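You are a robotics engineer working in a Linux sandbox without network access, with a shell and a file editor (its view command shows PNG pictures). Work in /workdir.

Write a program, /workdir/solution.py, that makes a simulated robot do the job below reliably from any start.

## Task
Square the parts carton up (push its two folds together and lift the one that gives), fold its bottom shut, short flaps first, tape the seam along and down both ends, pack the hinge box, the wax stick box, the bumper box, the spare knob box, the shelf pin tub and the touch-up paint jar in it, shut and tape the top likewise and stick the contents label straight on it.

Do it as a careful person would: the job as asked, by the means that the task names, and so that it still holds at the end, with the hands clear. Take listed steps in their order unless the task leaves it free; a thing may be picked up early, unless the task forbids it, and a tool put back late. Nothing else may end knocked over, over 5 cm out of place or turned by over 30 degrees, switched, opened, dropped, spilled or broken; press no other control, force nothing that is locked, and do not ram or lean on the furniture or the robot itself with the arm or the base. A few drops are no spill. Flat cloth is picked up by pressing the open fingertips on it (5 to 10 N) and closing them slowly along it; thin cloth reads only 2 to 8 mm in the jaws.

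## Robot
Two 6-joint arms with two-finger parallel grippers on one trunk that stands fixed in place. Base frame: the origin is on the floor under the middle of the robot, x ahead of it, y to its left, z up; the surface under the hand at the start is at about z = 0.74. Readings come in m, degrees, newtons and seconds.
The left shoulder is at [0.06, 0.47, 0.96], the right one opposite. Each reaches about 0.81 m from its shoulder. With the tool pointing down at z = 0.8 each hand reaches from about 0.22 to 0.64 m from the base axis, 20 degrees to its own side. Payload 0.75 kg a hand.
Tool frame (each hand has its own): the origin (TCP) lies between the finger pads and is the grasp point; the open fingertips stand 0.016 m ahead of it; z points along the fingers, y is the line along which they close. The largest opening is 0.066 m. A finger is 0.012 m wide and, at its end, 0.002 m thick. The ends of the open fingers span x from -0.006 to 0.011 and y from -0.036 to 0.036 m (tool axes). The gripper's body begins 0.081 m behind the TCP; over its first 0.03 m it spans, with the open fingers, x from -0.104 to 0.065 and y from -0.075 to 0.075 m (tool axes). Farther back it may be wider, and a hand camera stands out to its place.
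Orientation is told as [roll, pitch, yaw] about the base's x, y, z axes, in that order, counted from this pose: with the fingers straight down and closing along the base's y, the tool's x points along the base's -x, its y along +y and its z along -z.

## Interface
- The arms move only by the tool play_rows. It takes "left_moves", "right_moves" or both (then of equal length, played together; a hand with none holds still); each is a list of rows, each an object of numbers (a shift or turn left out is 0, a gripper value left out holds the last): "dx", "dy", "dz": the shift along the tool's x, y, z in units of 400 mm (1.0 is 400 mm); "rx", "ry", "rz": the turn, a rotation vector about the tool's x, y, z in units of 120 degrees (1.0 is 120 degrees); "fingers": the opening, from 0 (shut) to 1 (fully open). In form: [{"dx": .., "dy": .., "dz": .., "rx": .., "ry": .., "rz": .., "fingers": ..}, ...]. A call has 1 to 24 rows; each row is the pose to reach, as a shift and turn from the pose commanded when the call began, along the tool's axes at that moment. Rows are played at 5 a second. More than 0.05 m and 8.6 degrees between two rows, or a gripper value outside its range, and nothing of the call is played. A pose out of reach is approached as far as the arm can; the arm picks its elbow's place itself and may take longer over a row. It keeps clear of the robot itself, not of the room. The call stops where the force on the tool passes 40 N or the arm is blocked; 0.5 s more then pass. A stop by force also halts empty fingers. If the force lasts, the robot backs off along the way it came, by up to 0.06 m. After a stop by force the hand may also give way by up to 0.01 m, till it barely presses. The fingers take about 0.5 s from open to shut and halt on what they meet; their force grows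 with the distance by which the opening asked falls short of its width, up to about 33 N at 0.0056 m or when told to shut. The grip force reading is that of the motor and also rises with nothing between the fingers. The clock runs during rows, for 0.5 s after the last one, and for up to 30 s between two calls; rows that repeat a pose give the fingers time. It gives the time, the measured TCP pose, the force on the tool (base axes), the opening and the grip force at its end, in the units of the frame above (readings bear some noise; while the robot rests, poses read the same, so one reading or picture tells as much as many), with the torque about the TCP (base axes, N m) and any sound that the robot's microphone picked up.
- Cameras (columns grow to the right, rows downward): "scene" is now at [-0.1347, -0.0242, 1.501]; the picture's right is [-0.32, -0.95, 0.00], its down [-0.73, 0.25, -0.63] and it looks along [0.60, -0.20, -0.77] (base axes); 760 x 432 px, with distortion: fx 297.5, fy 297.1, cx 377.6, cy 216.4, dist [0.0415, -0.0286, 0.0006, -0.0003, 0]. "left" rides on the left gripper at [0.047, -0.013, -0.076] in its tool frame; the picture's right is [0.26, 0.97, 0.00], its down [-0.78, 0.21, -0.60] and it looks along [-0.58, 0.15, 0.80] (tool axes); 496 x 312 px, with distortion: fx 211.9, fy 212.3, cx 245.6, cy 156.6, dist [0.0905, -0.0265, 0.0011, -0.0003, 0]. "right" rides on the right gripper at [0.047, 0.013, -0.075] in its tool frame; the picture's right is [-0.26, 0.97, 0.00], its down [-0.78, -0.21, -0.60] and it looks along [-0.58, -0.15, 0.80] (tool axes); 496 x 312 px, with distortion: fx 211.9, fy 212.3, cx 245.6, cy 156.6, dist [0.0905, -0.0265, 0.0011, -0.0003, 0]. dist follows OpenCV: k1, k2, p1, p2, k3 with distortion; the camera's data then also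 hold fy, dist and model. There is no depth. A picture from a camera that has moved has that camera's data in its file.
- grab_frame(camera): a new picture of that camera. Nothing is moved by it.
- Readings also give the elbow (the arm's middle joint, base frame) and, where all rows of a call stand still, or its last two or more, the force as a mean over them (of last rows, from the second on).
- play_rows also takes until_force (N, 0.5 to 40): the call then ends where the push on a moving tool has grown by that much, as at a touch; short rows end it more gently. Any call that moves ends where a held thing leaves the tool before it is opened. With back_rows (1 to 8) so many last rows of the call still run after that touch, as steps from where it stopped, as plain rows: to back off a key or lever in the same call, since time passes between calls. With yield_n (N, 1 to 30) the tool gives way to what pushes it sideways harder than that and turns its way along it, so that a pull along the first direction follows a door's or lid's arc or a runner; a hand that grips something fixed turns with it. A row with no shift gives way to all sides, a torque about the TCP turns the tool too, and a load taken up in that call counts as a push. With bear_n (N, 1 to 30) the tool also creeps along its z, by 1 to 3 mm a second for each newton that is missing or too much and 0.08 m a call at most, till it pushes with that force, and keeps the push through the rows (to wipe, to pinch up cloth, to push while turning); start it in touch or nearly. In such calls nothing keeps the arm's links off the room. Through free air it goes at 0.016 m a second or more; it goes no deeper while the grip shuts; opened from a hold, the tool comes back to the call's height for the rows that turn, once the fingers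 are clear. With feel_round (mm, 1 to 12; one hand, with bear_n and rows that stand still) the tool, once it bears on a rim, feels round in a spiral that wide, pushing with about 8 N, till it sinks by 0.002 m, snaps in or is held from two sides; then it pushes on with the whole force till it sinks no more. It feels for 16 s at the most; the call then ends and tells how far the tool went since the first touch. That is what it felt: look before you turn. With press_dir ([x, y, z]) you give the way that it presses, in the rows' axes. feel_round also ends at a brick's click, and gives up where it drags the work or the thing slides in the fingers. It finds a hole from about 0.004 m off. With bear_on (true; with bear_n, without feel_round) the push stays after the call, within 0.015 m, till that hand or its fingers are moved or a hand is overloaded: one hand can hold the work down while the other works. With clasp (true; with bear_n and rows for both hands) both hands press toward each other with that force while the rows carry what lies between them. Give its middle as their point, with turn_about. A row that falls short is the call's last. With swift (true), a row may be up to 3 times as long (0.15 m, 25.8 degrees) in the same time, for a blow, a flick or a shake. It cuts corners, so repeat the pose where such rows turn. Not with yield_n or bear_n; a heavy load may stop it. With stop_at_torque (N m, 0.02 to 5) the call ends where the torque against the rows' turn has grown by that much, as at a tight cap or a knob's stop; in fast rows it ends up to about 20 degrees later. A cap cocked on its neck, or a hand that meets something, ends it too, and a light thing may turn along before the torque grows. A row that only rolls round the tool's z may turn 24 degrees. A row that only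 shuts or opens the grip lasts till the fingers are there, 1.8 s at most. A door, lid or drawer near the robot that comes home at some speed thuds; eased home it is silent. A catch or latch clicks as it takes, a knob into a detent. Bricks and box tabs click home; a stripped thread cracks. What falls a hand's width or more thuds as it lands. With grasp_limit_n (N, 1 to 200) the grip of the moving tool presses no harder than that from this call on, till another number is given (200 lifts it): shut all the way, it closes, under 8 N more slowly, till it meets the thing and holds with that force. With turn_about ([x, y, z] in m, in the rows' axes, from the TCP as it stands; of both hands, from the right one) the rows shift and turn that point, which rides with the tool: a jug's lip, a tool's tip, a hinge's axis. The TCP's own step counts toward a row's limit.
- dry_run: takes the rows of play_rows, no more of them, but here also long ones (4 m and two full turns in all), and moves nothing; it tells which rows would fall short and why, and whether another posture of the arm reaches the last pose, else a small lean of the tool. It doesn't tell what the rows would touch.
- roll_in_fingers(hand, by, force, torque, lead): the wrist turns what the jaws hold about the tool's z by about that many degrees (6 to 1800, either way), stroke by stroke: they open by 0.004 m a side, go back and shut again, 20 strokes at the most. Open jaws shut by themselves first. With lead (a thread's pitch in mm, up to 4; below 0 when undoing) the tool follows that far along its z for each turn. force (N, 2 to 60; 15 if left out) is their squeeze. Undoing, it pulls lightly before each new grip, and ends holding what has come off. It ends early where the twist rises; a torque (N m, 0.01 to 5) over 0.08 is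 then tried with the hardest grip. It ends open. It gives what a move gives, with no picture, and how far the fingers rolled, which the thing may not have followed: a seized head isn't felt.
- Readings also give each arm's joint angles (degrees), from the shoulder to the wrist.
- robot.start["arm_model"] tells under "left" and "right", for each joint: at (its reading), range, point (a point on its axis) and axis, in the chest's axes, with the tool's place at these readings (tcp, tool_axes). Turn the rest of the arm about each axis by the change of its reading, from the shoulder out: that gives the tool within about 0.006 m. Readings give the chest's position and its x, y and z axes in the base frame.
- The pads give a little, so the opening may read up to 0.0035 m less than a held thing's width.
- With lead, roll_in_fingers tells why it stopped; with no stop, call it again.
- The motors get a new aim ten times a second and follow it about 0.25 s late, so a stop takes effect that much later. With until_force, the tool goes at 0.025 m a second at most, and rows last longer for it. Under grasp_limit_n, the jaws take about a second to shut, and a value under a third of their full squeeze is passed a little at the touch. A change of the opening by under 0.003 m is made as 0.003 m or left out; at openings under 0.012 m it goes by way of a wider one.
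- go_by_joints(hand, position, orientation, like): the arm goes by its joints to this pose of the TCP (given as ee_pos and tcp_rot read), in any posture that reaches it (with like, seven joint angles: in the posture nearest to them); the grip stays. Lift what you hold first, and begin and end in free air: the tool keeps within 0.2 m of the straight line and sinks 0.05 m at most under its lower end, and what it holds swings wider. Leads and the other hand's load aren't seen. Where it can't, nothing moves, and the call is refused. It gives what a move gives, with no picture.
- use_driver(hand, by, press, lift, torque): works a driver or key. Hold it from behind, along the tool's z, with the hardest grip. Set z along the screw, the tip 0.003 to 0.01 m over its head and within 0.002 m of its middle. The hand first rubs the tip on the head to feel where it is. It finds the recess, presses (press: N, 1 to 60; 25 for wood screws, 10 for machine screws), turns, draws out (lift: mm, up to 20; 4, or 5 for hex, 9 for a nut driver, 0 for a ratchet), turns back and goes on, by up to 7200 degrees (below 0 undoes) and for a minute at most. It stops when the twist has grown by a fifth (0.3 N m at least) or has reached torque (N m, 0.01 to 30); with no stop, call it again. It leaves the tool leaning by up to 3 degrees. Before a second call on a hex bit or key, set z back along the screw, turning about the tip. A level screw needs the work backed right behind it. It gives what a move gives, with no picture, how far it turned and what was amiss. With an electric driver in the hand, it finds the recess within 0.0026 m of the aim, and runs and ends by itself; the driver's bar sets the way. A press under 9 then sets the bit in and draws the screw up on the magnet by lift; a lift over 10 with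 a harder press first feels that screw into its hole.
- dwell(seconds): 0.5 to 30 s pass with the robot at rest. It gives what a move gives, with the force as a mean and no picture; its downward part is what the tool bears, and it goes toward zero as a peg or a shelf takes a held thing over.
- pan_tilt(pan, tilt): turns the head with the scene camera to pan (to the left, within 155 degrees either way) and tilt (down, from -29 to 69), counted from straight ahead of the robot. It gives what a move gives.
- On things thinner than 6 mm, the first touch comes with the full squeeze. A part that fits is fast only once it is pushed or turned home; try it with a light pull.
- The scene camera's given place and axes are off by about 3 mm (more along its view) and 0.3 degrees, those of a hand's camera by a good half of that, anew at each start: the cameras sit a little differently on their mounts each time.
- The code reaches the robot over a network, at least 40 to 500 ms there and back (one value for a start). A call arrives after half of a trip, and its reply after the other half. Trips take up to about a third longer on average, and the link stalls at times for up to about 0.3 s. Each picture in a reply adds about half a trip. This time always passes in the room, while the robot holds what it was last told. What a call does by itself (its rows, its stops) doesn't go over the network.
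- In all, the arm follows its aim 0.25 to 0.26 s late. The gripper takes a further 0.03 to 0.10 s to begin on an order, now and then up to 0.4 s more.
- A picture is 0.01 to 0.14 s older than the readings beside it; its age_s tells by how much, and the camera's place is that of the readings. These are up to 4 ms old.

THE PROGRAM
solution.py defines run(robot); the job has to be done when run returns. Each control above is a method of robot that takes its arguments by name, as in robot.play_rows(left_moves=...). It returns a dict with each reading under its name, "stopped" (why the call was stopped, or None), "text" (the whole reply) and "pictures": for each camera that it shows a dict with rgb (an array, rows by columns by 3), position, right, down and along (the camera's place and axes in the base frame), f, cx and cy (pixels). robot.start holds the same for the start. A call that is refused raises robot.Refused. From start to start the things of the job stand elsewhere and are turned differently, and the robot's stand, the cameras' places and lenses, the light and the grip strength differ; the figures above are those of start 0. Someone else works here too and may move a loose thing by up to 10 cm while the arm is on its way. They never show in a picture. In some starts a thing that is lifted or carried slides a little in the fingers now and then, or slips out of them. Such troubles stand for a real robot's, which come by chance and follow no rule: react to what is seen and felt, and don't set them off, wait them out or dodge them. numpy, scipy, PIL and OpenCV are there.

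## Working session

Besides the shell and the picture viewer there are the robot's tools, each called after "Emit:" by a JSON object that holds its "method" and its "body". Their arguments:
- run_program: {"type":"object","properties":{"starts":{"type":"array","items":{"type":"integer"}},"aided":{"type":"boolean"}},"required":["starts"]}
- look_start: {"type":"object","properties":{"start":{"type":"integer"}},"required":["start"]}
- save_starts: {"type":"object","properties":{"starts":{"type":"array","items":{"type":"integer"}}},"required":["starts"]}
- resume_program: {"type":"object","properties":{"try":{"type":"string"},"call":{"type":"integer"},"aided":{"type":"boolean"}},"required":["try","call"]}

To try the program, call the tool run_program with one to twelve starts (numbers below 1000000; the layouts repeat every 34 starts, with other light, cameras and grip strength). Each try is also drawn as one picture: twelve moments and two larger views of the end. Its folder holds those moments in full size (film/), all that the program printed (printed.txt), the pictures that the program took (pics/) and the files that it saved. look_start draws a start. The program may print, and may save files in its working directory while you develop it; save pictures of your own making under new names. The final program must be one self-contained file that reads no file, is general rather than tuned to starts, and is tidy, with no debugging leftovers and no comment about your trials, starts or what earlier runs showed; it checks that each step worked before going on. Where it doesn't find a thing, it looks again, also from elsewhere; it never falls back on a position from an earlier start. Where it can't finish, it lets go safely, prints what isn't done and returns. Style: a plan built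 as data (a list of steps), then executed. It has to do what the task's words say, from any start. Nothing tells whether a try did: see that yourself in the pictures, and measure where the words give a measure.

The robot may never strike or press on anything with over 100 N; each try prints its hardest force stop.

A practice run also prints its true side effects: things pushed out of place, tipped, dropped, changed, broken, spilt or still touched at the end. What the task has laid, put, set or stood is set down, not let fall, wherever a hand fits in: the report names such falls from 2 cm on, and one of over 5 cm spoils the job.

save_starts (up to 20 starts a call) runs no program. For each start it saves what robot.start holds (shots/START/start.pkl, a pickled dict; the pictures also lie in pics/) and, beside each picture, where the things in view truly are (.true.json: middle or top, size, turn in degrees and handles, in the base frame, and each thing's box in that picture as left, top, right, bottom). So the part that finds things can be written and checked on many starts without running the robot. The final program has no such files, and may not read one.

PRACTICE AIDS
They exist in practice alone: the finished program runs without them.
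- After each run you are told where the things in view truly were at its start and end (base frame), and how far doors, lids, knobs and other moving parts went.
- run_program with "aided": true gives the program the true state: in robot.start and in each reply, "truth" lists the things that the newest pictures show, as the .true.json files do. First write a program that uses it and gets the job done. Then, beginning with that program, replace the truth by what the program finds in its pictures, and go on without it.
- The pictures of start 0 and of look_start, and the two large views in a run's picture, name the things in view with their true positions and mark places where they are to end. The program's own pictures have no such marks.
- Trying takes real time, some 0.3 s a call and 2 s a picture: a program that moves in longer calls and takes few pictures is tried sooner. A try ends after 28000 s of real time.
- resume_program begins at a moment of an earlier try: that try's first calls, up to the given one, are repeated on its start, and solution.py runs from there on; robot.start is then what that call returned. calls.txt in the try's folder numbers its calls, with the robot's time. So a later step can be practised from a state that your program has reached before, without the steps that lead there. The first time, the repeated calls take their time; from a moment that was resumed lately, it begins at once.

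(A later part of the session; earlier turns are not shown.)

```bash
cd /workdir && sed -n 520,860p src/skills.py
```

```text
                return down, up
        raise OutOfReach("the right hand does not reach the tape gun")

    def take_gun(self):
        self.restore_gun()
        self.rest(R)
        gun = self.get_ready(self.see_gun, lambda gun: {R: sum(self.gun_ways(gun), [])}, {R: 0.7})
        self.settle(R)
        seen, share = fit_gun(gun, [self.look(R)]); check(self, "tape gun", seen, share)
        self.gun = seen if share > 0.5 else gun
        (above, near, at), up = self.gun_ways(self.gun)
        self.go(R, *near)
        self.settle(R)
        self.go(R, *at, step=0.015)
        self.settle(R, 0.003, 1); show(self, R, 'gun')
        width = self.grip(R, 0); print('  gun', width, self.reply['right_grip_force'])
        if not 0.014 < width < 0.036:
            self.grip(R, 0.7)
            self.go(R, *above)
            raise Trouble("the fingers missed the tape gun's handle")
        del self.things["gun"]
        self.gun_home = self.gun
        self.hold_gun(GUN_GRIP)
        self.trace({R: up[:1]}, step=0.006); show(self, R); self.look(R); true_grip(self, GUN_GRIP)
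        self.trace({R: up[1:-1]}, step=0.015); show(self, R); true_grip(self, GUN_GRIP)
        self.trace({R: up[-1:]}, step=0.015); show(self, R); true_grip(self, GUN_GRIP)

    def hold_gun(self, grip):
        self.gun_grip, self.held[R] = grip, in_tool(GUN_BALLS, grip)
        self.arm[R].load = 4.3, (vec(0.11, 0.01, 0) - grip[0]) @ grip[1]
        self.arm[R].point = (ROLLER - grip[0]) @ grip[1]

    def see_gun_in_hand(self, trust=0.3):
        """How the gun sits in the fingers. A small change is trusted only so far, as the pictures hardly tell it."""
        self.check_holding(R, 0.022)
        views = [self.look(R), self.scene(-25)]
        (p, axes), share = fit_grip(GUN_RED, gun_edges, self.gun_grip, self.pose(R), views, (0.012, 0.006, 0.003))
        print('  gun grip', p, turn_of(axes @ GUN_GRIP[1].T).round(1), round(share, 2)); true_grip(self, self.gun_grip)  # DEV
        if share > 0.3:
            known, seen = (vec(p[0], *self.gun_grip[0][1:]), self.gun_grip[1]), (p, rot(Y, -2.6) @ axes)
            self.hold_gun(between(known, seen, trust if pivot_between(known, seen) < 7 else 1))
        return self.gun_grip

    def return_gun(self):
        down, up = self.gun_ways(self.gun)
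        self.make_ready(R, (down + up)[::-1])
        grip = self.see_gun_in_hand()
        down, up = self.gun_ways(self.gun, grip if pivot_between(grip, GUN_GRIP) < 15 else (grip[0], GUN_GRIP[1]))
        self.go(R, *raised(up[-2], 0.015))
        self.settle(R)
        self.trace({R: up[-2::-1]}, step=0.012); show(self, R)
        self.let_go(R)
        self.trace({R: [between(up[0], down[-1], 0.5)]})
        self.grip(R, 0.7)
        self.trace({R: down[-2::-1]})
        self.things["gun"] = self.gun.blocks()

    def see_fallen_gun(self):
        """Unless the head camera shows the gun lying on its side, the right hand's camera looks too, from above."""
        region, blocks = ((0.15, self.mark[1] - 0.55), (0.8, 0.15)), self.things["carton"]
        self.rest(R)
        views = [self.scene(-35)]
        for y in (-0.3, -0.15, -0.45, None):
            fits = [fit_gun(guess, views, blocks) for view in views for guess in guess_fallen_gun(view, *region)]
            gun, share = max(fits, key=lambda fit: fit[1] + (fit[0].roll == 0 and fit[1] > 0.85))
            print('  fallen', [(g.roll, g.spin, round(g.yaw), round(s, 2)) for g, s in sorted(fits, key=lambda fit: -fit[1])[:7]], gun.handle); check(self, "tape gun", gun, share)  # DEV
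            if share > (0.85 if gun.roll == 0 else 1) or len(views) > 1 and share > 0.65:
                self.things["gun"] = gun.blocks()
                return gun
            if y is not None:
                y = np.clip(gun.at(HUB)[1], -0.55, -0.1) if len(views) == 1 else y
                views[1:] = [self.view_from(R, vec(0.36, y - 0.06, 1.13), vec(0.42, y, TABLE))]
        raise Trouble("cannot find the tape gun")

    def righting_options(self, gun):
        """Goals and grips for the next move that brings the gun toward lying in its place: off its back, off its edge, or home."""
        rolls = {0: [0], -90: [-28], 90: [28], 180: [-105, 105]}[gun.roll]
        places = [(self.gun_home.handle, self.gun_home.yaw)] * (gun.roll == 0) + places_round(
            0.39, self.mark[1] - 0.26, -gun.spin, (-0.036, 0.06, -0.03, 0.12), (0, 20, -20))[::5]
        dip = -np.degrees(np.arcsin(gun.axes[2, 0]))
        for place, yaw in places:
            for turn, roll, flip, lean in product((0, 1), rolls, (180, 0), (0, 15, -15, 30, -30)):
                shortest = wrap(yaw - gun.yaw)
                yield Gun(place, gun.yaw + shortest - turn * np.copysign(360, shortest), roll, gun.spin), aim(gun.yaw, 90 + dip + lean, flip)

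    def righting_ratings(self, gun, goal, axes):
        down, along, away, guns = righting_way(gun, goal, axes)
        swept = np.vstack([each.at(GUN_HULL[::3]) for each in guns])
        stack = stacked(self.blocks(("gun", "bench")))
        yield distances(swept, stack).min() + max(0, 0.02 - distances(gun.at(GUN_HULL), stack).min())
        yield min(each.at(HUB)[1] for each in guns) - self.mark[1] + 0.43
        yield self.rate(R, down + along + away, 0.8, ("gun", "bench"))

    def restore_gun(self):
        """See that the gun lies as it did; if it has fallen, turn it onto its side and bring it back."""
        for _ in range(7 if self.gun_home else 0):
            gun, home = self.see_fallen_gun(), self.gun_home
            if gun.roll == 0 and np.linalg.norm(gun.at(HUB) - home.at(HUB)) < 0.03 and abs(wrap(gun.yaw - home.yaw)) < 12:
                self.gun_home = None
                return
            rating, move = best_of(self.righting_options(gun), lambda move: self.righting_ratings(gun, *move), 0.008)
            if rating < -0.005:
                break
            print('  righting', move[0].handle, move[0].yaw, move[0].roll, turn_of(move[1] @ DOWN).round())  # DEV
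            down, along, away, _ = righting_way(gun, *move)
            self.make_ready(R, down + along + away, 1)
            self.settle(R)
            self.trace({R: down[1:]}, step=0.015)
            if self.grip(R, 0) > 0.012:
                print('  gun', self.arm[R].opening)  # DEV
                self.arm[R].load = 4.3, np.zeros(3)
                self.trace({R: along}, step=0.015, turn=4); show(self, R)
            else:
                away = down[-2::-1]
            self.let_go(R)
            self.grip(R, 1)
            self.trace({R: away}, step=0.012)
            self.things["gun"] = move[0].blocks()
        if self.gun_home:
            raise Trouble("the tape gun is not back in its place")

    def roll(self, way):
        for point in way:
            self.trace({R: [point]}, step=0.01); print(self.n, gun_true(self, self.carton, self.gun_grip))
        if not self.arm[R].push.any():
            self.settle(R)

    def start_strip(self, K):
        """Roll the tape up the far wall; once its end sticks, it is heard ripping off the roll."""
        grip = self.see_gun_in_hand(0.75)
        if (pivot_between(grip, GUN_GRIP) > 15 or np.linalg.norm(grip[0] - GUN_GRIP[0]) > 0.02
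                or self.reach(R, sum(tape_ways(K, grip), [])) < 0.002):
            raise Trouble("the tape gun has turned in the fingers")
        for force in (self.tape_force, 11):
            approach, up, over, on, *_ = tape_ways(K, grip, force)
            self.roll(approach)
            self.heard = ""
            self.roll(up)
            if "rip" in self.heard:
                self.roll(over)
                self.roll(on)
                return
        raise Trouble("the tape does not stick")

    def finish_strip(self, K):
        ways = tape_ways(K, self.see_gun_in_hand(), self.tape_force)[4:]
        if self.reach(R, sum(ways, [])) < 0.002:
            raise Trouble("the tape gun has turned in the fingers")
        for way in ways:
            self.roll(way)

    def tape(self):
        """The left hand holds the flaps shut until the tape does, and then steadies the carton."""
        K = self.see_placed_carton()
        if self.taped == K.stance:
            return
        self.rest(L)
        self.take_gun()
        self.make_ready(R, sum(tape_ways(K, self.gun_grip), []))
        K = self.get_ready(self.see_placed_carton, lambda K: {L: hold_way(K)}, {L: 1})
        self.press(hold_way(K), 1)
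        self.note_carton(K.with_flaps(90, 90))
        K = self.see_carton()
        self.start_strip(K)
        self.lift_off(L)
        self.press(side_hold_way(K), 0)
        self.finish_strip(K)
        self.taped = K.stance
        self.lift_off(L)
        self.return_gun()

    def check_tape(self):
        """Each hand's camera looks at its end of the strip."""
        self.rest(L)
        K = self.see_carton()
        for hand, side in ((R, 1), (L, -1)):
            view = self.view_from(hand, K.at(side * 0.27, 0, 0.12), K.at(side * 0.1, 0, -0.02))
            places = [(side * along, 0.002) for along in (0.01, 0.04, 0.07, 0.1)] + [(side * 0.124, up) for up in (-0.012, -0.022, -0.032)]
            print('  tape', [round(tape_contrast(view, K, side * .124, -d / 100), 1) for d in range(1, 8)])  # DEV
            if any(tape_contrast(view, K, *place) < 0.15 for place in places):
                self.taped, self.tape_force = None, min(self.tape_force + 1.5, 8)
                raise Trouble("the tape does not run along the whole seam and down both ends")


# ---------------------------------------------------------------- packing and labelling

class Packer(Sealer):
    def rate_berth(self, K, item, grip):
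        return self.rate(L, packing_way(K, item, grip), item.fingers(0.01), NOT_CARTON + (item.name,))

    def packing_ratings(self, K):
        yield self.clearance(K.surface()) - 0.005
        yield 0.008 + 0.3 * (self.clutter.bare_to - K.surface()[:, 1].max())
        for item in map(self.items.get, BERTHS):
            yield max(self.rate_berth(K, item, grip) for grip in packing_grips(item))
        stage = carry_stages(K, K)[0]
        yield self.rate_both(joined(beside(stage), clasp(*stage)), CLASP_FINGERS, NOT_CARTON)

    def bring_to_packing_place(self):
        self.relocate(self.packing_ratings, places_round(0.36, 0, -78, (-0.048, 0.04, -0.075, 0.05), (0, 6, -6, 12, -12, 18)), UPRIGHT)

    def packing_grip(self, item):
        """The item as it is to be gripped, and the grip; None if the left hand cannot bring it from its place to its berth."""
        grips = [grip for grip in packing_grips(item) if self.rate_berth(self.carton, item, grip) > 0.002]
        options = [option for grip in grips for option in self.ranked_grips(L, item, [grip])[:1] if option[0] > 0]
        return max(options, key=lambda option: min(option[0], 0.005))[1:] if options else None

    def pack(self, name):
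        def choose(item):
            choice = self.packing_grip(item)
            if choice is None:
                raise OutOfReach(f"the left hand cannot bring the {name} into the carton")
            return choice

        try:
            if self.packing_grip(self.items[name]) is None:
                self.set_aside(name)
            self.put_in(*self.pick(L, name, choose))
        except Missing as trouble:
            print("Looking into the carton, as", trouble)
        K = self.carton
        share = share_inside(self.items[name], K, self.view_from(L, K.at(0, 0, 0.27), K.at(0, 0, -0.08))); print('  inside', share); in_carton(self, name)
        if share < 0.55:
            raise Trouble(f"the {name} is not in the carton")
        self.things.pop(name, None)
        self.lost.discard(name)
        self.packed.append(name)

    def lower_in(self, way):
        """Lower the held item between the flaps; if something is in the way, go up again."""
        self.go(L, *way[0])
        self.settle(L)
        for pose in way[1:3]:
            if not self.go(L, *pose, step=0.012) or self.lag(L) > 0.016:
                show(self, L, 'blocked')  # DEV
                self.go(L, vec(*self.target(L)[0][:2], way[0][0][2]), step=0.015)
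                return False
            self.settle(L, 0.002, 2); show(self, L, 'in')
        return True

    def put_in(self, item, grip):
        for inset in (0.25, 0.45, 0.05):
            K = self.get_ready(self.see_placed_carton, lambda K: {L: packing_way(K, item, grip, inset)}, {L: None})
            way = packing_way(K, item, grip, inset)
            self.check_holding(L, item.size[1])
            if self.lower_in(way):
                break
        else:
            raise Trouble(f"the way into the carton is blocked for the {item.name}")
        if not self.trace({L: way[3:]}, step=0.006):
            self.lower(L, way[-1])
        self.settle(L, 0.003, 1); show(self, L, 'at')
        self.check_holding(L, item.size[1])
        self.let_go(L)
        self.grip(L, item.fingers(0.01))
        self.go(L, *raised(way[-1], 0.03), step=0.012)
        self.go(L, *raised(way[-1], way[0][0][2] - way[-1][0][2]))


LABEL_TURNS = (-55, -60, -50, -65, -45, -70, -40, -35)


class Labeller(Packer):
    def rate_turn(self, K, turn):
        """How well the label can be brought onto the carton with the fingers turned so far from its length."""
        skip = NOT_CARTON + ("label",)
        return min(self.rate(L, laying_way(K, turn), 0, skip), self.rate(L, pinching_way(self.feeder, turn), 0.35, skip, K.blocks()) + 0.002)

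    def label_ratings(self, K):
        yield self.clearance(K.surface()) - 0.005
        yield self.rate(R, dab_way(K, 0.046) + dab_way(K, -0.048), 0.7, NOT_CARTON)
        yield best_of(LABEL_TURNS, lambda turn: [self.rate_turn(K, turn)], 0.014)[0]

    def take_label(self):
        """Put the carton where the label can be laid on it, and peel the label off the feeder."""
        if self.held[L] is not None:
            return
        self.rest()
        self.see_feeder()
        self.relocate(self.label_ratings, places_round(0.355, -0.15, -56, (-0.036, 0.055, -0.06, 0.065), (0, -5, 5, -10, -15)), UPRIGHT)
        K = self.see_placed_carton()
        _, self.turn = best_of(LABEL_TURNS, lambda turn: [self.rate_turn(K, turn)], 0.014)
        print('  turn', self.turn)  # DEV
        feeder = self.get_ready(self.see_feeder, lambda feeder: {L: pinching_way(feeder, self.turn)}, {L: 0.35})
        _, near, at, *up = pinching_way(feeder, self.turn)
        self.go(L, *near)
        self.settle(L)
        self.go(L, *at, step=0.01)
        self.settle(L); show(self, L)
        self.grip(L, 0)
        self.trace({L: up}, step=0.008); label_true(self, K)
        del self.things["label"]
        self.held[L] = np.array([(0, 0, 0.02, 0.01)])

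    def label_pivot(self):
        """How far the label has turned between the fingers."""
        p, axes = self.pose(L)
        for pan in (-10, 5, -25):
            pivot, share = fit_hanging_label(p + 0.016 * axes[:, 2], axes @ pinch_axes(0, self.turn).T, self.scene(pan))
            print('  label pivot', pivot, share)  # DEV
            if share > 0.5:
                return pivot if abs(pivot) > 3 else 0.0
        self.let_go(L)
        self.grip(L, 0.35)
        raise Trouble("the label is not between the fingers")

    def lay_label(self):
        """Lay the label down; the right hand holds it there while the left one lets go."""
        K = self.get_ready(self.see_carton, lambda K: {L: laying_way(K, self.turn)}, {L: None}); label_true(self, K)
        way = laying_way(K, self.turn - self.label_pivot())
        self.go(L, *way[1])
        self.settle(L)
        self.trace({L: way[2:-2]}, step=0.005); label_true(self, K); show(self, L)
        self.make_ready(R, dab_way(K, 0.03), 0.7)
        self.settle(R)
        self.trace({R: dab_way(K, 0.03)[1:]}, step=0.01); label_true(self, K)
        self.let_go(L)
        self.grip(L, 0.15)
        self.trace({L: way[-2:-1]}, step=0.004)
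        self.trace({L: way[-1:]}); label_true(self, K)

    def press_label(self):
        """Press the label on all along, and see that it lies straight on the carton."""
        K = self.carton
        self.rest(L)
        if self.arm[R].push.any():
            self.trace({R: dab_way(K, 0.03)[1:2]}, step=0.012)
        else:
            self.make_ready(R, dab_way(K, 0.046), 0.7)
        for along in (0.046, 0, -0.025, -0.048):
            _, over, near, on = dab_way(K, along)
            self.trace({R: [over, near, on]}, step=0.012); label_true(self, K)
            self.trace({R: [near, over]}, step=0.012)
        self.trace({R: dab_way(K, along)[:1]})
        self.rest()
        K = self.see_carton(); label_true(self, K)
        top = K.at(0, 0, 0.002)
        label = self.search("label on the carton", lambda view: find_label(view, top - 0.12, top + 0.12, top[2], K.yaw), fit_label, (-10, 5, -25))
        print('  label at', (label.middle - top) @ rot(Z, K.yaw), label.yaw - K.yaw)  # DEV
        if abs(label.yaw - K.yaw) > 6:
            raise Trouble("the label is not straight")
```

```bash
cd /workdir && cat src/plan.py src/things.py src/ways.py
```

```text
# ---------------------------------------------------------------- the plan

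class Job(Labeller):
    def empty_hands(self):
        """Stop pressing, and put down what the hands hold."""
        for hand in HANDS:
            if self.arm[hand].push.any():
                self.lift_off(hand)
        if "gun" not in self.things and self.held[R] is not None:
            self.return_gun()
        for hand, (item, grip) in self.carried.items():
            if item.name not in self.things and item.name not in self.packed and self.held[hand] is not None:
                self.set_down(hand, item, grip)

    def look_round(self):
        """Find the loose items again."""
        loose = [name for name in self.items if name not in self.packed]
        for name in loose:
            self.note_item(self.items[name])
        if loose:
            self.note_items(self.scene(10), loose)
        if self.gun_home and self.held[R] is None:
            self.see_fallen_gun()
        if self.items and self.held[L] is None:
            self.look_for_lost()

    def look_for_carton(self, before):
        """Find the carton again, as it is thought to be or as it was before."""
        if before is not None:
            view = self.scene()
            carton, share = best_fit(seek_carton(guess, view) for guess in (before, self.carton))
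            check(self, "carton", carton, share)  # DEV
            self.note_carton(carton if share > 0.8 else before)

    def attempt(self, action, *arguments):
        try:
            action(self, *arguments)
        except (Trouble, self.robot.Refused) as trouble:
            print("Trouble:", trouble)
            return False
        return True

    def carry_out(self, step):
        """Do a step; after any trouble, clear the hands, look again and start it anew."""
        before = self.carton
        for _ in range(step.tries):
            if all(self.attempt(*action) for action in step.actions):
                return True
            for action in ((Job.empty_hands,), (Job.rest,), (Job.look_round,), (Job.look_for_carton, before)):
                self.attempt(*action)
        return False


Step = namedtuple("Step", "what actions tries vital", defaults=(4, True))


def closing(end, stance):
    place = Job.bring_to_closing_place, stance
    return [Step(f"fold the {end} shut, short flaps first", [place, (Job.fold, "short"), (Job.fold, "long")]),
            Step(f"tape the {end}", [place, (Job.tape,), (Job.check_tape,)], 5),
            Step("put the tape gun back", [(Job.restore_gun,)], 2, vital=False)]


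PLAN = [
    Step("calibrate the arms and cameras", [(Job.calibrate,)], 2),
    Step("find the things", [(Job.survey,)]),
    *(Step("set the items aside", [(Job.clear_one,)], 5) for _ in ITEMS),
    Step("square the carton up", [(Job.slide_flat,), (Job.square,), (Job.check_square,)], 5),
    Step("stand the carton bottom up", [(Job.bring_to_closing_place, ON_FLAPS)]),
    *closing("bottom", ON_FLAPS),
    Step("turn the carton over", [(Job.bring_to_packing_place,)]),
    *(Step(f"pack the {name}", [(Job.bring_to_packing_place,), (Job.pack, name)], 5) for name in BERTHS),
    *closing("top", UPRIGHT),
    Step("lay the label on", [(Job.take_label,), (Job.lay_label,)]),
    Step("press the label on, straight", [(Job.press_label,)], 2),
]


def run(robot):
    MOUNT.update(NOMINAL)
    job = Job(robot)
    left = []
    for step in PLAN:
        if any(missed.vital for missed in left) or not job.carry_out(step):
            left.append(step)
    job.attempt(Job.rest)
    print("Not done: " + "; ".join(dict.fromkeys(step.what for step in left)) if left else "The carton is packed, taped and labelled.")


# ---------------------------------------------------------------- the other things of the job

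HINGES, WAX, BUMPERS, KNOB, TUB, JAR = ("hinge box", "wax stick box", "bumper box", "spare knob box", "shelf pin tub",
                                        "touch-up paint jar")
ITEMS = {HINGES: ("blue", (0.078, 0.044, 0.040)), WAX: ("orange", (0.075, 0.032, 0.022)), BUMPERS: ("yellow", (0.062, 0.040, 0.020)),
         KNOB: ("green", (0.046, 0.042, 0.040)), TUB: ("grey", (0.041, 0.041, 0.034)), JAR: ("dark", (0.041, 0.041, 0.042))}


class Item:
    """A thing to pack: the middle of its underside and the direction of its length."""

    def __init__(self, name, foot, yaw, size=None):
        self.name, self.foot, self.yaw = name, np.array(foot, float), yaw
        self.tint, self.round = ITEMS[name][0], name in (TUB, JAR)
        self.size = vec(*ITEMS[name][1]) if size is None else size

    def blocks(self):
        middle = self.foot + self.size[2] / 2 * Z
        if self.round:
            return [block(middle, self.size * [0.92, 0.38, 1], rot(Z, a)) for a in (0, 45, 90, 135)]
        return [block(middle, self.size, rot(Z, self.yaw))]

    def points(self):
        if self.round:
            return np.vstack([ring(self.foot, 0.019), ring(self.foot + self.size[2] * Z, 0.0205)])
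        return corners(self.blocks()[0])

    def symmetries(self):
        turns = range(0, 360, 20) if self.round else range(0, 360, 90 if self.name == KNOB else 180)
        return [Item(self.name, self.foot, wrap(self.yaw + turn), self.size[[1, 0, 2]] if turn % 180 == 90 else self.size) for turn in turns]

    def fingers(self, spare):
        return min(1.0, (self.size[1] + spare) / FULL_OPENING)

    def grip(self, tilt, along=0.0):
        """Tool pose in the item's frame, closing across it and leaning back along it by tilt."""
        return vec(along, 0, max(0.0195, self.size[2] - 0.015)), rot(Y, -tilt) @ DOWN

    def balls(self, grip):
        r = min(self.size[1:]) / 2
        reach = self.size / 2 - r
        centres = np.array([vec(x, y, self.size[2] / 2) for x in (-reach[0], 0, reach[0]) for y in (-reach[1], reach[1])])
        return np.column_stack([(centres - grip[0]) @ grip[1], np.full(len(centres), 1.15 * r)])


Berth = namedtuple("Berth", "first last across level tilts offset")
BERTHS = {WAX: Berth(-0.066, -0.079, 0.004, 0.007, (-12, -6), 0.0225), BUMPERS: Berth(0.072, 0.086, -0.008, 0.007, (36, 42), -0.016),
          HINGES: Berth(0.002, 0.002, -0.042, 0.006, (8, 14, 20), 0), JAR: Berth(-0.025, -0.025, 0.042, 0.005, (4, 11, 17), 0),
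          TUB: Berth(0.042, 0.025, 0.042, 0.006, (20, 26), 0), KNOB: Berth(0.002, 0.002, -0.042, 0.046, (8, 14, 21), 0)}


def packing_grips(item):
    return [item.grip(tilt, BERTHS[item.name].offset) for tilt in BERTHS[item.name].tilts]


def square_grips(item):
    return [item.grip(tilt) for tilt in (0, 15, -15, 28, -28, 40, 50)]


def slanting_grips(item):
    """Grips for the edge of an arm's reach: the item rights itself between the fingers."""
    return [(p + abs(side) * 0.0002 * Z, rot(Z, turn) @ rot(X, side) @ axes)
            for p, axes in map(item.grip, (20, 35, 48, 60)) for turn in (-30, -15, 0, 15, 30) for side in (-14, 0, 14)]


def placed(grip, origin, axes):
    """The tool pose for a grip on a thing whose frame has this origin and these axes."""
    return origin + axes @ grip[0], axes @ grip[1]


def raised(pose, by):
    return pose[0] + by * Z, pose[1]


LABEL, LABEL_LEVEL, LABEL_ACROSS = vec(0.114, 0.076), TABLE + 0.075, 0.044
PINCH = vec(-0.047, 0.013, 0)


class Feeder:
    """The label feeder, given by the middle of its label and the direction from the label's free edge inward."""

    def __init__(self, middle, yaw, level):
        self.middle, self.yaw, self.axes = vec(*middle[:2], level), yaw, rot(Z, yaw)

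    def blocks(self):
        return [block(self.middle + self.axes @ vec(0.026, 0, -0.0375), (0.12, 0.12, 0.075), self.axes)]

    def label_blocks(self):
        return [block(self.middle, (*LABEL, 0.002), self.axes)]


ROLLER, HUB, RIM, GUN_LEVEL = vec(0.2355, -0.0348, 0), vec(0.128, 0.0286, 0.024), vec(0.128, 0.0795, -0.029), TABLE + 0.029
GUN_RED = np.vstack([ring(HUB, 0.0353)] + [corners(block((0.0075, 0, 0), (0.1245, *size))) for size in ((0.018, 0.027), (0.011, 0.034))])
GUN_ROLL = np.vstack([ring(HUB * [1, 1, side], 0.0525) for side in (1, -1)])
GUN_HULL = np.vstack([GUN_ROLL * [1, 1, 0.029 / 0.024], GUN_RED[18:], corners(block(ROLLER, (0.025, 0.025, 0.05)))])
GUN_GRIP = (vec(0.056, 0, 0.003), aim(0, 90, 180))
GUN_BALLS = np.array([(x, 0, 0, 0.018) for x in np.linspace(-0.05, 0.08, 6)]
                     + [(*(HUB * [1, 1, 0] + 0.025 * heading(a)), 0.03) for a in range(0, 360, 60)]
                     + [(0.2376, -0.0348, z, 0.0125) for z in (-0.016, 0, 0.016)] + [(0.2, -0.02, 0, 0.02)])


def in_tool(balls, grip):
    return np.column_stack([(balls[:, :3] - grip[0]) @ grip[1], balls[:, 3]])


GUN_HELD = in_tool(GUN_BALLS, GUN_GRIP)


GUN_RESTS = (0, 0), (-90, -21), (-90, 47), (90, 7), (180, 0)


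class Gun:
    """The tape gun on the bench: the middle of its handle, a level direction, its roll about that and its spin about its own axle.

    It belongs on its side, with neither roll nor spin; after a fall it may stand on edge or lie on its other side."""

    def __init__(self, handle, yaw, roll=0, spin=0):
        self.yaw, self.roll, self.spin = yaw, roll, spin
        self.axes = rot(Z, yaw) @ rot(X, roll) @ rot(Z, spin)
        self.handle = vec(*handle[:2], TABLE - (GUN_HULL @ self.axes[2]).min())

    def at(self, points):
        return self.handle + points @ self.axes.T

    def blocks(self):
        return [block(self.handle + self.axes @ centre, size, self.axes)
                for centre, size in ((vec(0.01, 0, 0), (0.14, 0.02, 0.036)), (vec(0.165, 0.017, 0), (0.17, 0.125, 0.058)))]


# ---------------------------------------------------------------- the hands' ways, given the things' places

L, R = HANDS


def joined(*ways):
    """Ways for both hands, one after the other."""
    return {hand: sum((way[hand] for way in ways), []) for hand in HANDS}


def press_way(flat, goal, force=10):
    """The right hand's open fingertips press on the flat carton and drag it; it follows a turn only while it slides."""
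    turn = goal.yaw - flat.yaw
    strokes, way = 1 + 2 * min(4, round(abs(turn) / 4)), []
    for k in range(strokes + 1):
        share, aside = k / strokes, -0.04 * Y * (k % 2 == 1 and k < strokes)
        at = Flat(flat.middle + (goal.middle - flat.middle) * share + aside, flat.yaw + (turn + np.clip(turn, -2.3, 2.3)) * share)
        way.append((*tip(at.at(-0.015, 0, 0.011), aim(at.yaw + 180, 84)), -force * Z))
    return [raised(way[0], 0.07), raised(way[0], 0.012)] + way + [raised(way[-1], 0.004), raised(way[-1], 0.07)]


def squaring_ways(flat):
    """The left hand's way as a stop at the left fold; the right one's in parts: push, lift, bend over, let back."""
    def stop(along, up, press=0.0):
        return (*tip(flat.at(-0.205, 0.01) + along * u + up * Z, aim(flat.yaw + 15, 48, -90)), -press * Z)

    def poke(angle, push, up=0.0, press=0.0):
        """One fingertip is at the right fold and stays hooked behind it; as that rises, the other one comes down on the upper wall."""
        axes = aim(flat.yaw + 180, np.interp(angle, [40, 75], [45, 80]), np.interp(angle, [40, 85], [28, 45]))
        edge = flat.at(0.035, 0.01, 0.004) + WIDTH * (np.cos(np.radians(angle)) * u + np.sin(np.radians(angle)) * Z)
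        push += np.interp(angle, [95, 135], [0, -0.006])
        up += np.interp(angle, [60, 85], [0, -0.005])
        other = axes[:, 1] * np.sign(axes[:, 1] @ (Z - u))
        return (*tip(edge - push * u + up * Z + 0.004 * axes[:, 0] + 0.034 * other, axes), -press * Z)

    u, first = flat.along, flat.angle
    left = [stop(-0.015, 0.04), stop(-0.014, -0.001, 4), stop(0.004, -0.001, 4), stop(-0.04, 0.02), stop(-0.15, 0.2)]
    rising = [(8, 0.012), (14, 0.012), (20, 0.008)] + [(angle, 0.004) for angle in range(30, 71, 10)] + [(78, 0.002, 0, 3)]
    right = [[poke(first, -0.015, 0.04), poke(first, -0.014, -0.003), poke(first, 0.012 if first < 10 else 0.002, -0.003)],
             [poke(*point) for point in rising if point[0] > first + 3] + [poke(85, 0.001, 0, 10), poke(91, 0.001, 0, 12)],
             [poke(angle, 0, 0, np.interp(angle, [100, 130], [10, 6])) for angle in (97, 105, 115, 125, 135)],
             [poke(angle, 0, up) for angle, up in ((128, 0), (118, 0.002), (108, 0.006), (100, 0.02), (100, 0.055))]]
    return left, right


def lying_tube(flat, angle=85):
    return Carton(flat.at(WIDTH / 2 * (np.cos(np.radians(angle)) - 1)), flat.yaw, LYING, shear=90 - angle)


def flattened(tube):
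    return Flat(tube.centre + WIDTH / 2 * (1 - np.sin(np.radians(tube.shear))) * tube.along, tube.yaw, 90 - tube.shear)


Carry = namedtuple("Carry", "roll turn up top force")
CARRIES = {(LYING, ON_FLAPS): Carry(90, -90, 0, 0.94, 12), (ON_FLAPS, ON_FLAPS): Carry(0, 0, 0, 0.91, 12),
           (ON_FLAPS, UPRIGHT): Carry(-35, 180, -0.025, 0.94, 12), (UPRIGHT, UPRIGHT): Carry(180, 0, 0.025, 0.85, 15)}


def carry_stages(K, goal):
    """Where the clasped point goes, as (point, azimuth, roll): from the carton's place, through the air, to the goal."""
    carry = CARRIES[K.stance, goal.stance]
    start = K.centre + carry.up * K.up
    end = goal.centre + carry.up * np.cos(np.radians(carry.turn)) * Z
    over = [(vec(*(start + (end - start) * k)[:2], carry.top), K.yaw + (goal.yaw - K.yaw) * k, carry.roll + carry.turn * k)
            for k in np.linspace(0, 1, 13)]
    return [(start, *over[0][1:])] + over + [(end, *over[-1][1:])]


def carried_surface(K, stages):
    """Points of the carton all along its way."""
    start, _, first = stages[0]
    own = K.surface() - start
    return np.vstack([p + own @ (rot(Z, az - K.yaw) @ rot(K.along, roll - first)).T for p, az, roll in stages])


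def beside(stage):
    return clasp(stage[0] + 0.02 * Z, *stage[1:], 0.035)


def carry_ways(stages):
    return joined(beside(stages[0]), *(clasp(*stage) for stage in stages), beside(stages[-1]))


def clasp(point, az, roll, gap=0.0, force=0.0, skew=0.0):
    """Both hands on the carton's end walls: the left one is a pivot, the right one's two fingertips turn it."""
    u = heading(az)
    up, lean = rot(u, roll) @ Z, np.radians(6 * np.cos(np.radians(roll)))
    z = rot(Z, skew) @ (-np.cos(lean) * u - np.sin(lean) * up)
    left, right = aim(az, 7), frame(z, np.cross(z, up))
    reach = (LENGTH / 2 + BOARD + 0.001 + gap) * u
    return {L: [(*tip(point - reach + 0.006 * left[:, 0], left), force * u)],
            R: [(*tip(point + reach - 0.002 * right[:, 0], right), -force * u)]}


def flap_ways(K, kind, first, last, effort=1.0):
    """Both hands' shut fingertips push a pair of flaps from one angle to another, against each other."""
    az, ways = K.yaw, {}
    if kind == "short":
        hands = {L: (-1, aim(az - K.shear, 60)), R: (1, aim(az - K.shear + 180, 60))}
        radii, moments, shift = [0.068, 0.05], [0, 0.3, 0.35, 0.3], 0.0
    else:
        hands = {L: (1, aim(az - 28, 42, 90)), R: (-1, aim(az + 91, 55, 180))}
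        radii, moments, shift = [0.066, 0.066], [0, 0.4, 0.45, 0.3], -0.055
    for hand, (side, axes) in hands.items():
        hinge, inward = K.hinge(kind, side)
        ways[hand] = []
        for angle in np.linspace(first, last, int(abs(last - first) / 12) + 2):
            radius, moment = np.interp(angle, [60, 110], radii), np.interp(angle, [-3, 15, 45, 90], moments)
            point = on_flap(hinge + shift * K.along, inward, angle, radius, 0.006)
            ways[hand].append((*tip(point, axes), on_flap(0, inward, angle, 0, -effort * moment / radius)))
    return ways


def hold_way(K):
    """The left hand's open fingertips press one long flap each."""
    axes = aim(K.yaw, 50)
    return [(*tip(K.at(-0.07, 0, up), axes), -force * Z) for up, force in ((0.085, 0), (0.05, 0), (0.03, 3), (0.004, 14))]


def side_hold_way(K):
    """The left hand holds the carton down beside the seam."""
    axes = aim(K.yaw - 45, 27, -90)
    return [(*tip(K.at(-0.068, across, up), axes), -force * Z) for across, up, force in ((0.08, 0.04, 0), (0.06, 0.015, 0), (0.06, 0.004, 12))]


def gun_pose(K, grip, along, up, lean, twist=0.0, push=(0, 0)):
    """The tool pose that puts the roller over the seam; the gun leans forward by lean and pushes along and down."""
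    c, s = np.cos(np.radians(lean)), np.sin(np.radians(lean))
    x, y = s * K.along - c * Z, c * K.along + s * Z
    axes = rot(K.along, -twist) @ np.column_stack([x, y, np.cross(x, y)])
    return (*placed(grip, K.at(along, 0, up) - axes @ ROLLER, axes), push[0] * K.along - push[1] * Z)


def tape_ways(K, grip, force=6):
    """The roller's way in parts: to the far wall, up it, over the edge, onto the seam, along it, down the near wall and away."""
    tail, start, end, twist = (0.043, -60, 66, 14) if K.stance == UPRIGHT else (0.06, -66, 70, 0)
    parts = ([(0.17, -tail + 0.04, start), (0.16, -tail + 0.01, start), (0.14, -tail, start)],
             [(0.133, -tail, start, 0, (-force, 0)), (0.133, -0.008, start, 0, (-force, 0))],
             [(0.145, 0.02, -40), (0.108, 0.025, 0)],
             [(0.108, 0.012, 0, 0, (0, 6)), (0.03, 0.012, 5, 0, (0, 6))],
             [(-0.108, 0.012, 10, 0, (0, 6)), (-0.115, 0.025, 25), (-0.15, 0.015, 56, twist / 3), (-0.148, -0.014, end, twist / 2)],
             [(-0.134, -0.007, end, twist / 2, (force, 0)), (-0.134, -tail - 0.003, end, twist, (force + 2, 0)),
              (-0.147, -tail, end - 10, twist), (-0.153, -0.03, 42, twist / 2), (-0.157, -0.005, 30), (-0.16, 0.03, 20), (-0.16, 0.07, 10)])
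    return [[gun_pose(K, grip, *point) for point in part] for part in parts]


def gun_way(gun, grip, tilt):
    """Down to the handle; the tool is tilted sideways a little, which keeps the wrist off its limit."""
    p, axes = gun.handle + gun.axes @ grip[0], gun.axes @ rot(X, -tilt) @ grip[1]
    return [(p - back * axes[:, 2], axes) for back in (0.09, 0.04, 0)]


def raising_way(gun, grip, tilt):
    """Held out level, the gun would sink between the fingers: it is rolled up on its rim, and only then lifted."""
    rim = gun.handle + gun.axes @ RIM
    way = [(*placed(grip, rim - axes @ RIM, axes), -2.5 * Z) for axes in (gun.axes @ rot(X, -angle) for angle in np.linspace(tilt, 75, 14))]
    return way + [raised(way[-1], 0.06)]


def righting_way(gun, goal, axes):
    """The hand takes the handle from above, carries the gun low to the goal's place and yaw, and rolls it as far as the goal."""
    grip = GUN_GRIP[0] * X + 0.003 * gun.axes[2], gun.axes.T @ axes
    guns = [Gun(gun.handle + (goal.handle - gun.handle) * k, gun.yaw + (goal.yaw - gun.yaw) * k, gun.roll, gun.spin) for k in np.linspace(0, 1, 13)]
    start = gun.roll if gun.roll * goal.roll >= 0 else -gun.roll
    guns += [Gun(goal.handle, goal.yaw, roll, gun.spin) for roll in np.linspace(start, goal.roll, 8)[1:]]
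    first, *_, last = poses = [placed(grip, each.handle, each.axes) for each in guns]
    return ([(first[0] - back * axes[:, 2], axes) for back in (0.09, 0.04, 0)], [raised(pose, 0.008) for pose in poses] + [last],
            [(last[0] - back * last[1][:, 2], last[1]) for back in (0.045, 0.08)], guns)


def berth_pose(K, item, grip, along, up, inset=0.0):
    """The item leans toward the carton's middle, so that the gripper fits between the flaps, and stands on its inner edge."""
    berth = BERTHS[item.name]
    half = np.copysign(item.size[1] / 2, berth.across)
    axes = rot(K.along, 460 * berth.across) @ rot(Z, K.yaw)
    edge = vec(*K.at(along, berth.across * (1 - inset) - half)[:2], TABLE + berth.level + up)
    return placed(grip, edge + half * axes[:, 1], axes)


def packing_way(K, item, grip, inset=0.25):
    """Over the carton, in between the flaps (nearer to the middle by inset), down, along to the berth, down onto it."""
    berth = BERTHS[item.name]
    entry = berth_pose(K, item, grip, berth.first, max(0.025, 0.055 - berth.level), inset)
    return [(vec(*entry[0][:2], 0.985), entry[1]), entry] + [
        berth_pose(K, item, grip, along, up) for along, up in ((berth.first, 0.02), (berth.last, 0.019), (berth.last, -0.001))]


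def pinch_axes(yaw, turn):
    return aim(yaw + turn, 14, -90)


def pinching_way(feeder, turn):
    """The left hand takes the label by its free corner and peels it off."""
    p, axes = tip(feeder.middle + feeder.axes @ PINCH - 0.001 * Z, pinch_axes(feeder.yaw, turn))
    return [(p - back * axes[:, 2], axes) for back in (0.075, 0.04, 0)] + [
        (p + feeder.axes @ by, axes) for by in (vec(-0.01, 0, 0.02), vec(-0.03, 0, 0.06), vec(-0.04, 0.02, 0.13))]


def laying_way(K, turn):
    """The label's far end hangs down and touches first; then the rest is laid on, and the fingers draw back."""
    axes = aim(K.yaw + turn, 8, -90)
    way = [tip(K.at(PINCH[0] + 0.016 * min(1, up / 0.05) ** 2, PINCH[1] + LABEL_ACROSS, up + 0.002), axes)
           for up in (0.1, 0.07, 0.05, 0.04, 0.03, 0.02, 0.008)]
    return way + [(way[-1][0] - back * axes[:, 2] + up * Z, axes) for back, up in ((0.035, 0), (0.085, 0.04))]


def dab_way(K, along):
    """The right hand's open fingertips press the label on."""
    axes = aim(K.yaw + 180, 55)
    return [(*tip(K.at(along, LABEL_ACROSS, up), axes), -force * Z) for up, force in ((0.045, 0), (0.022, 0), (0.007, 0), (0.002, 10))]
```

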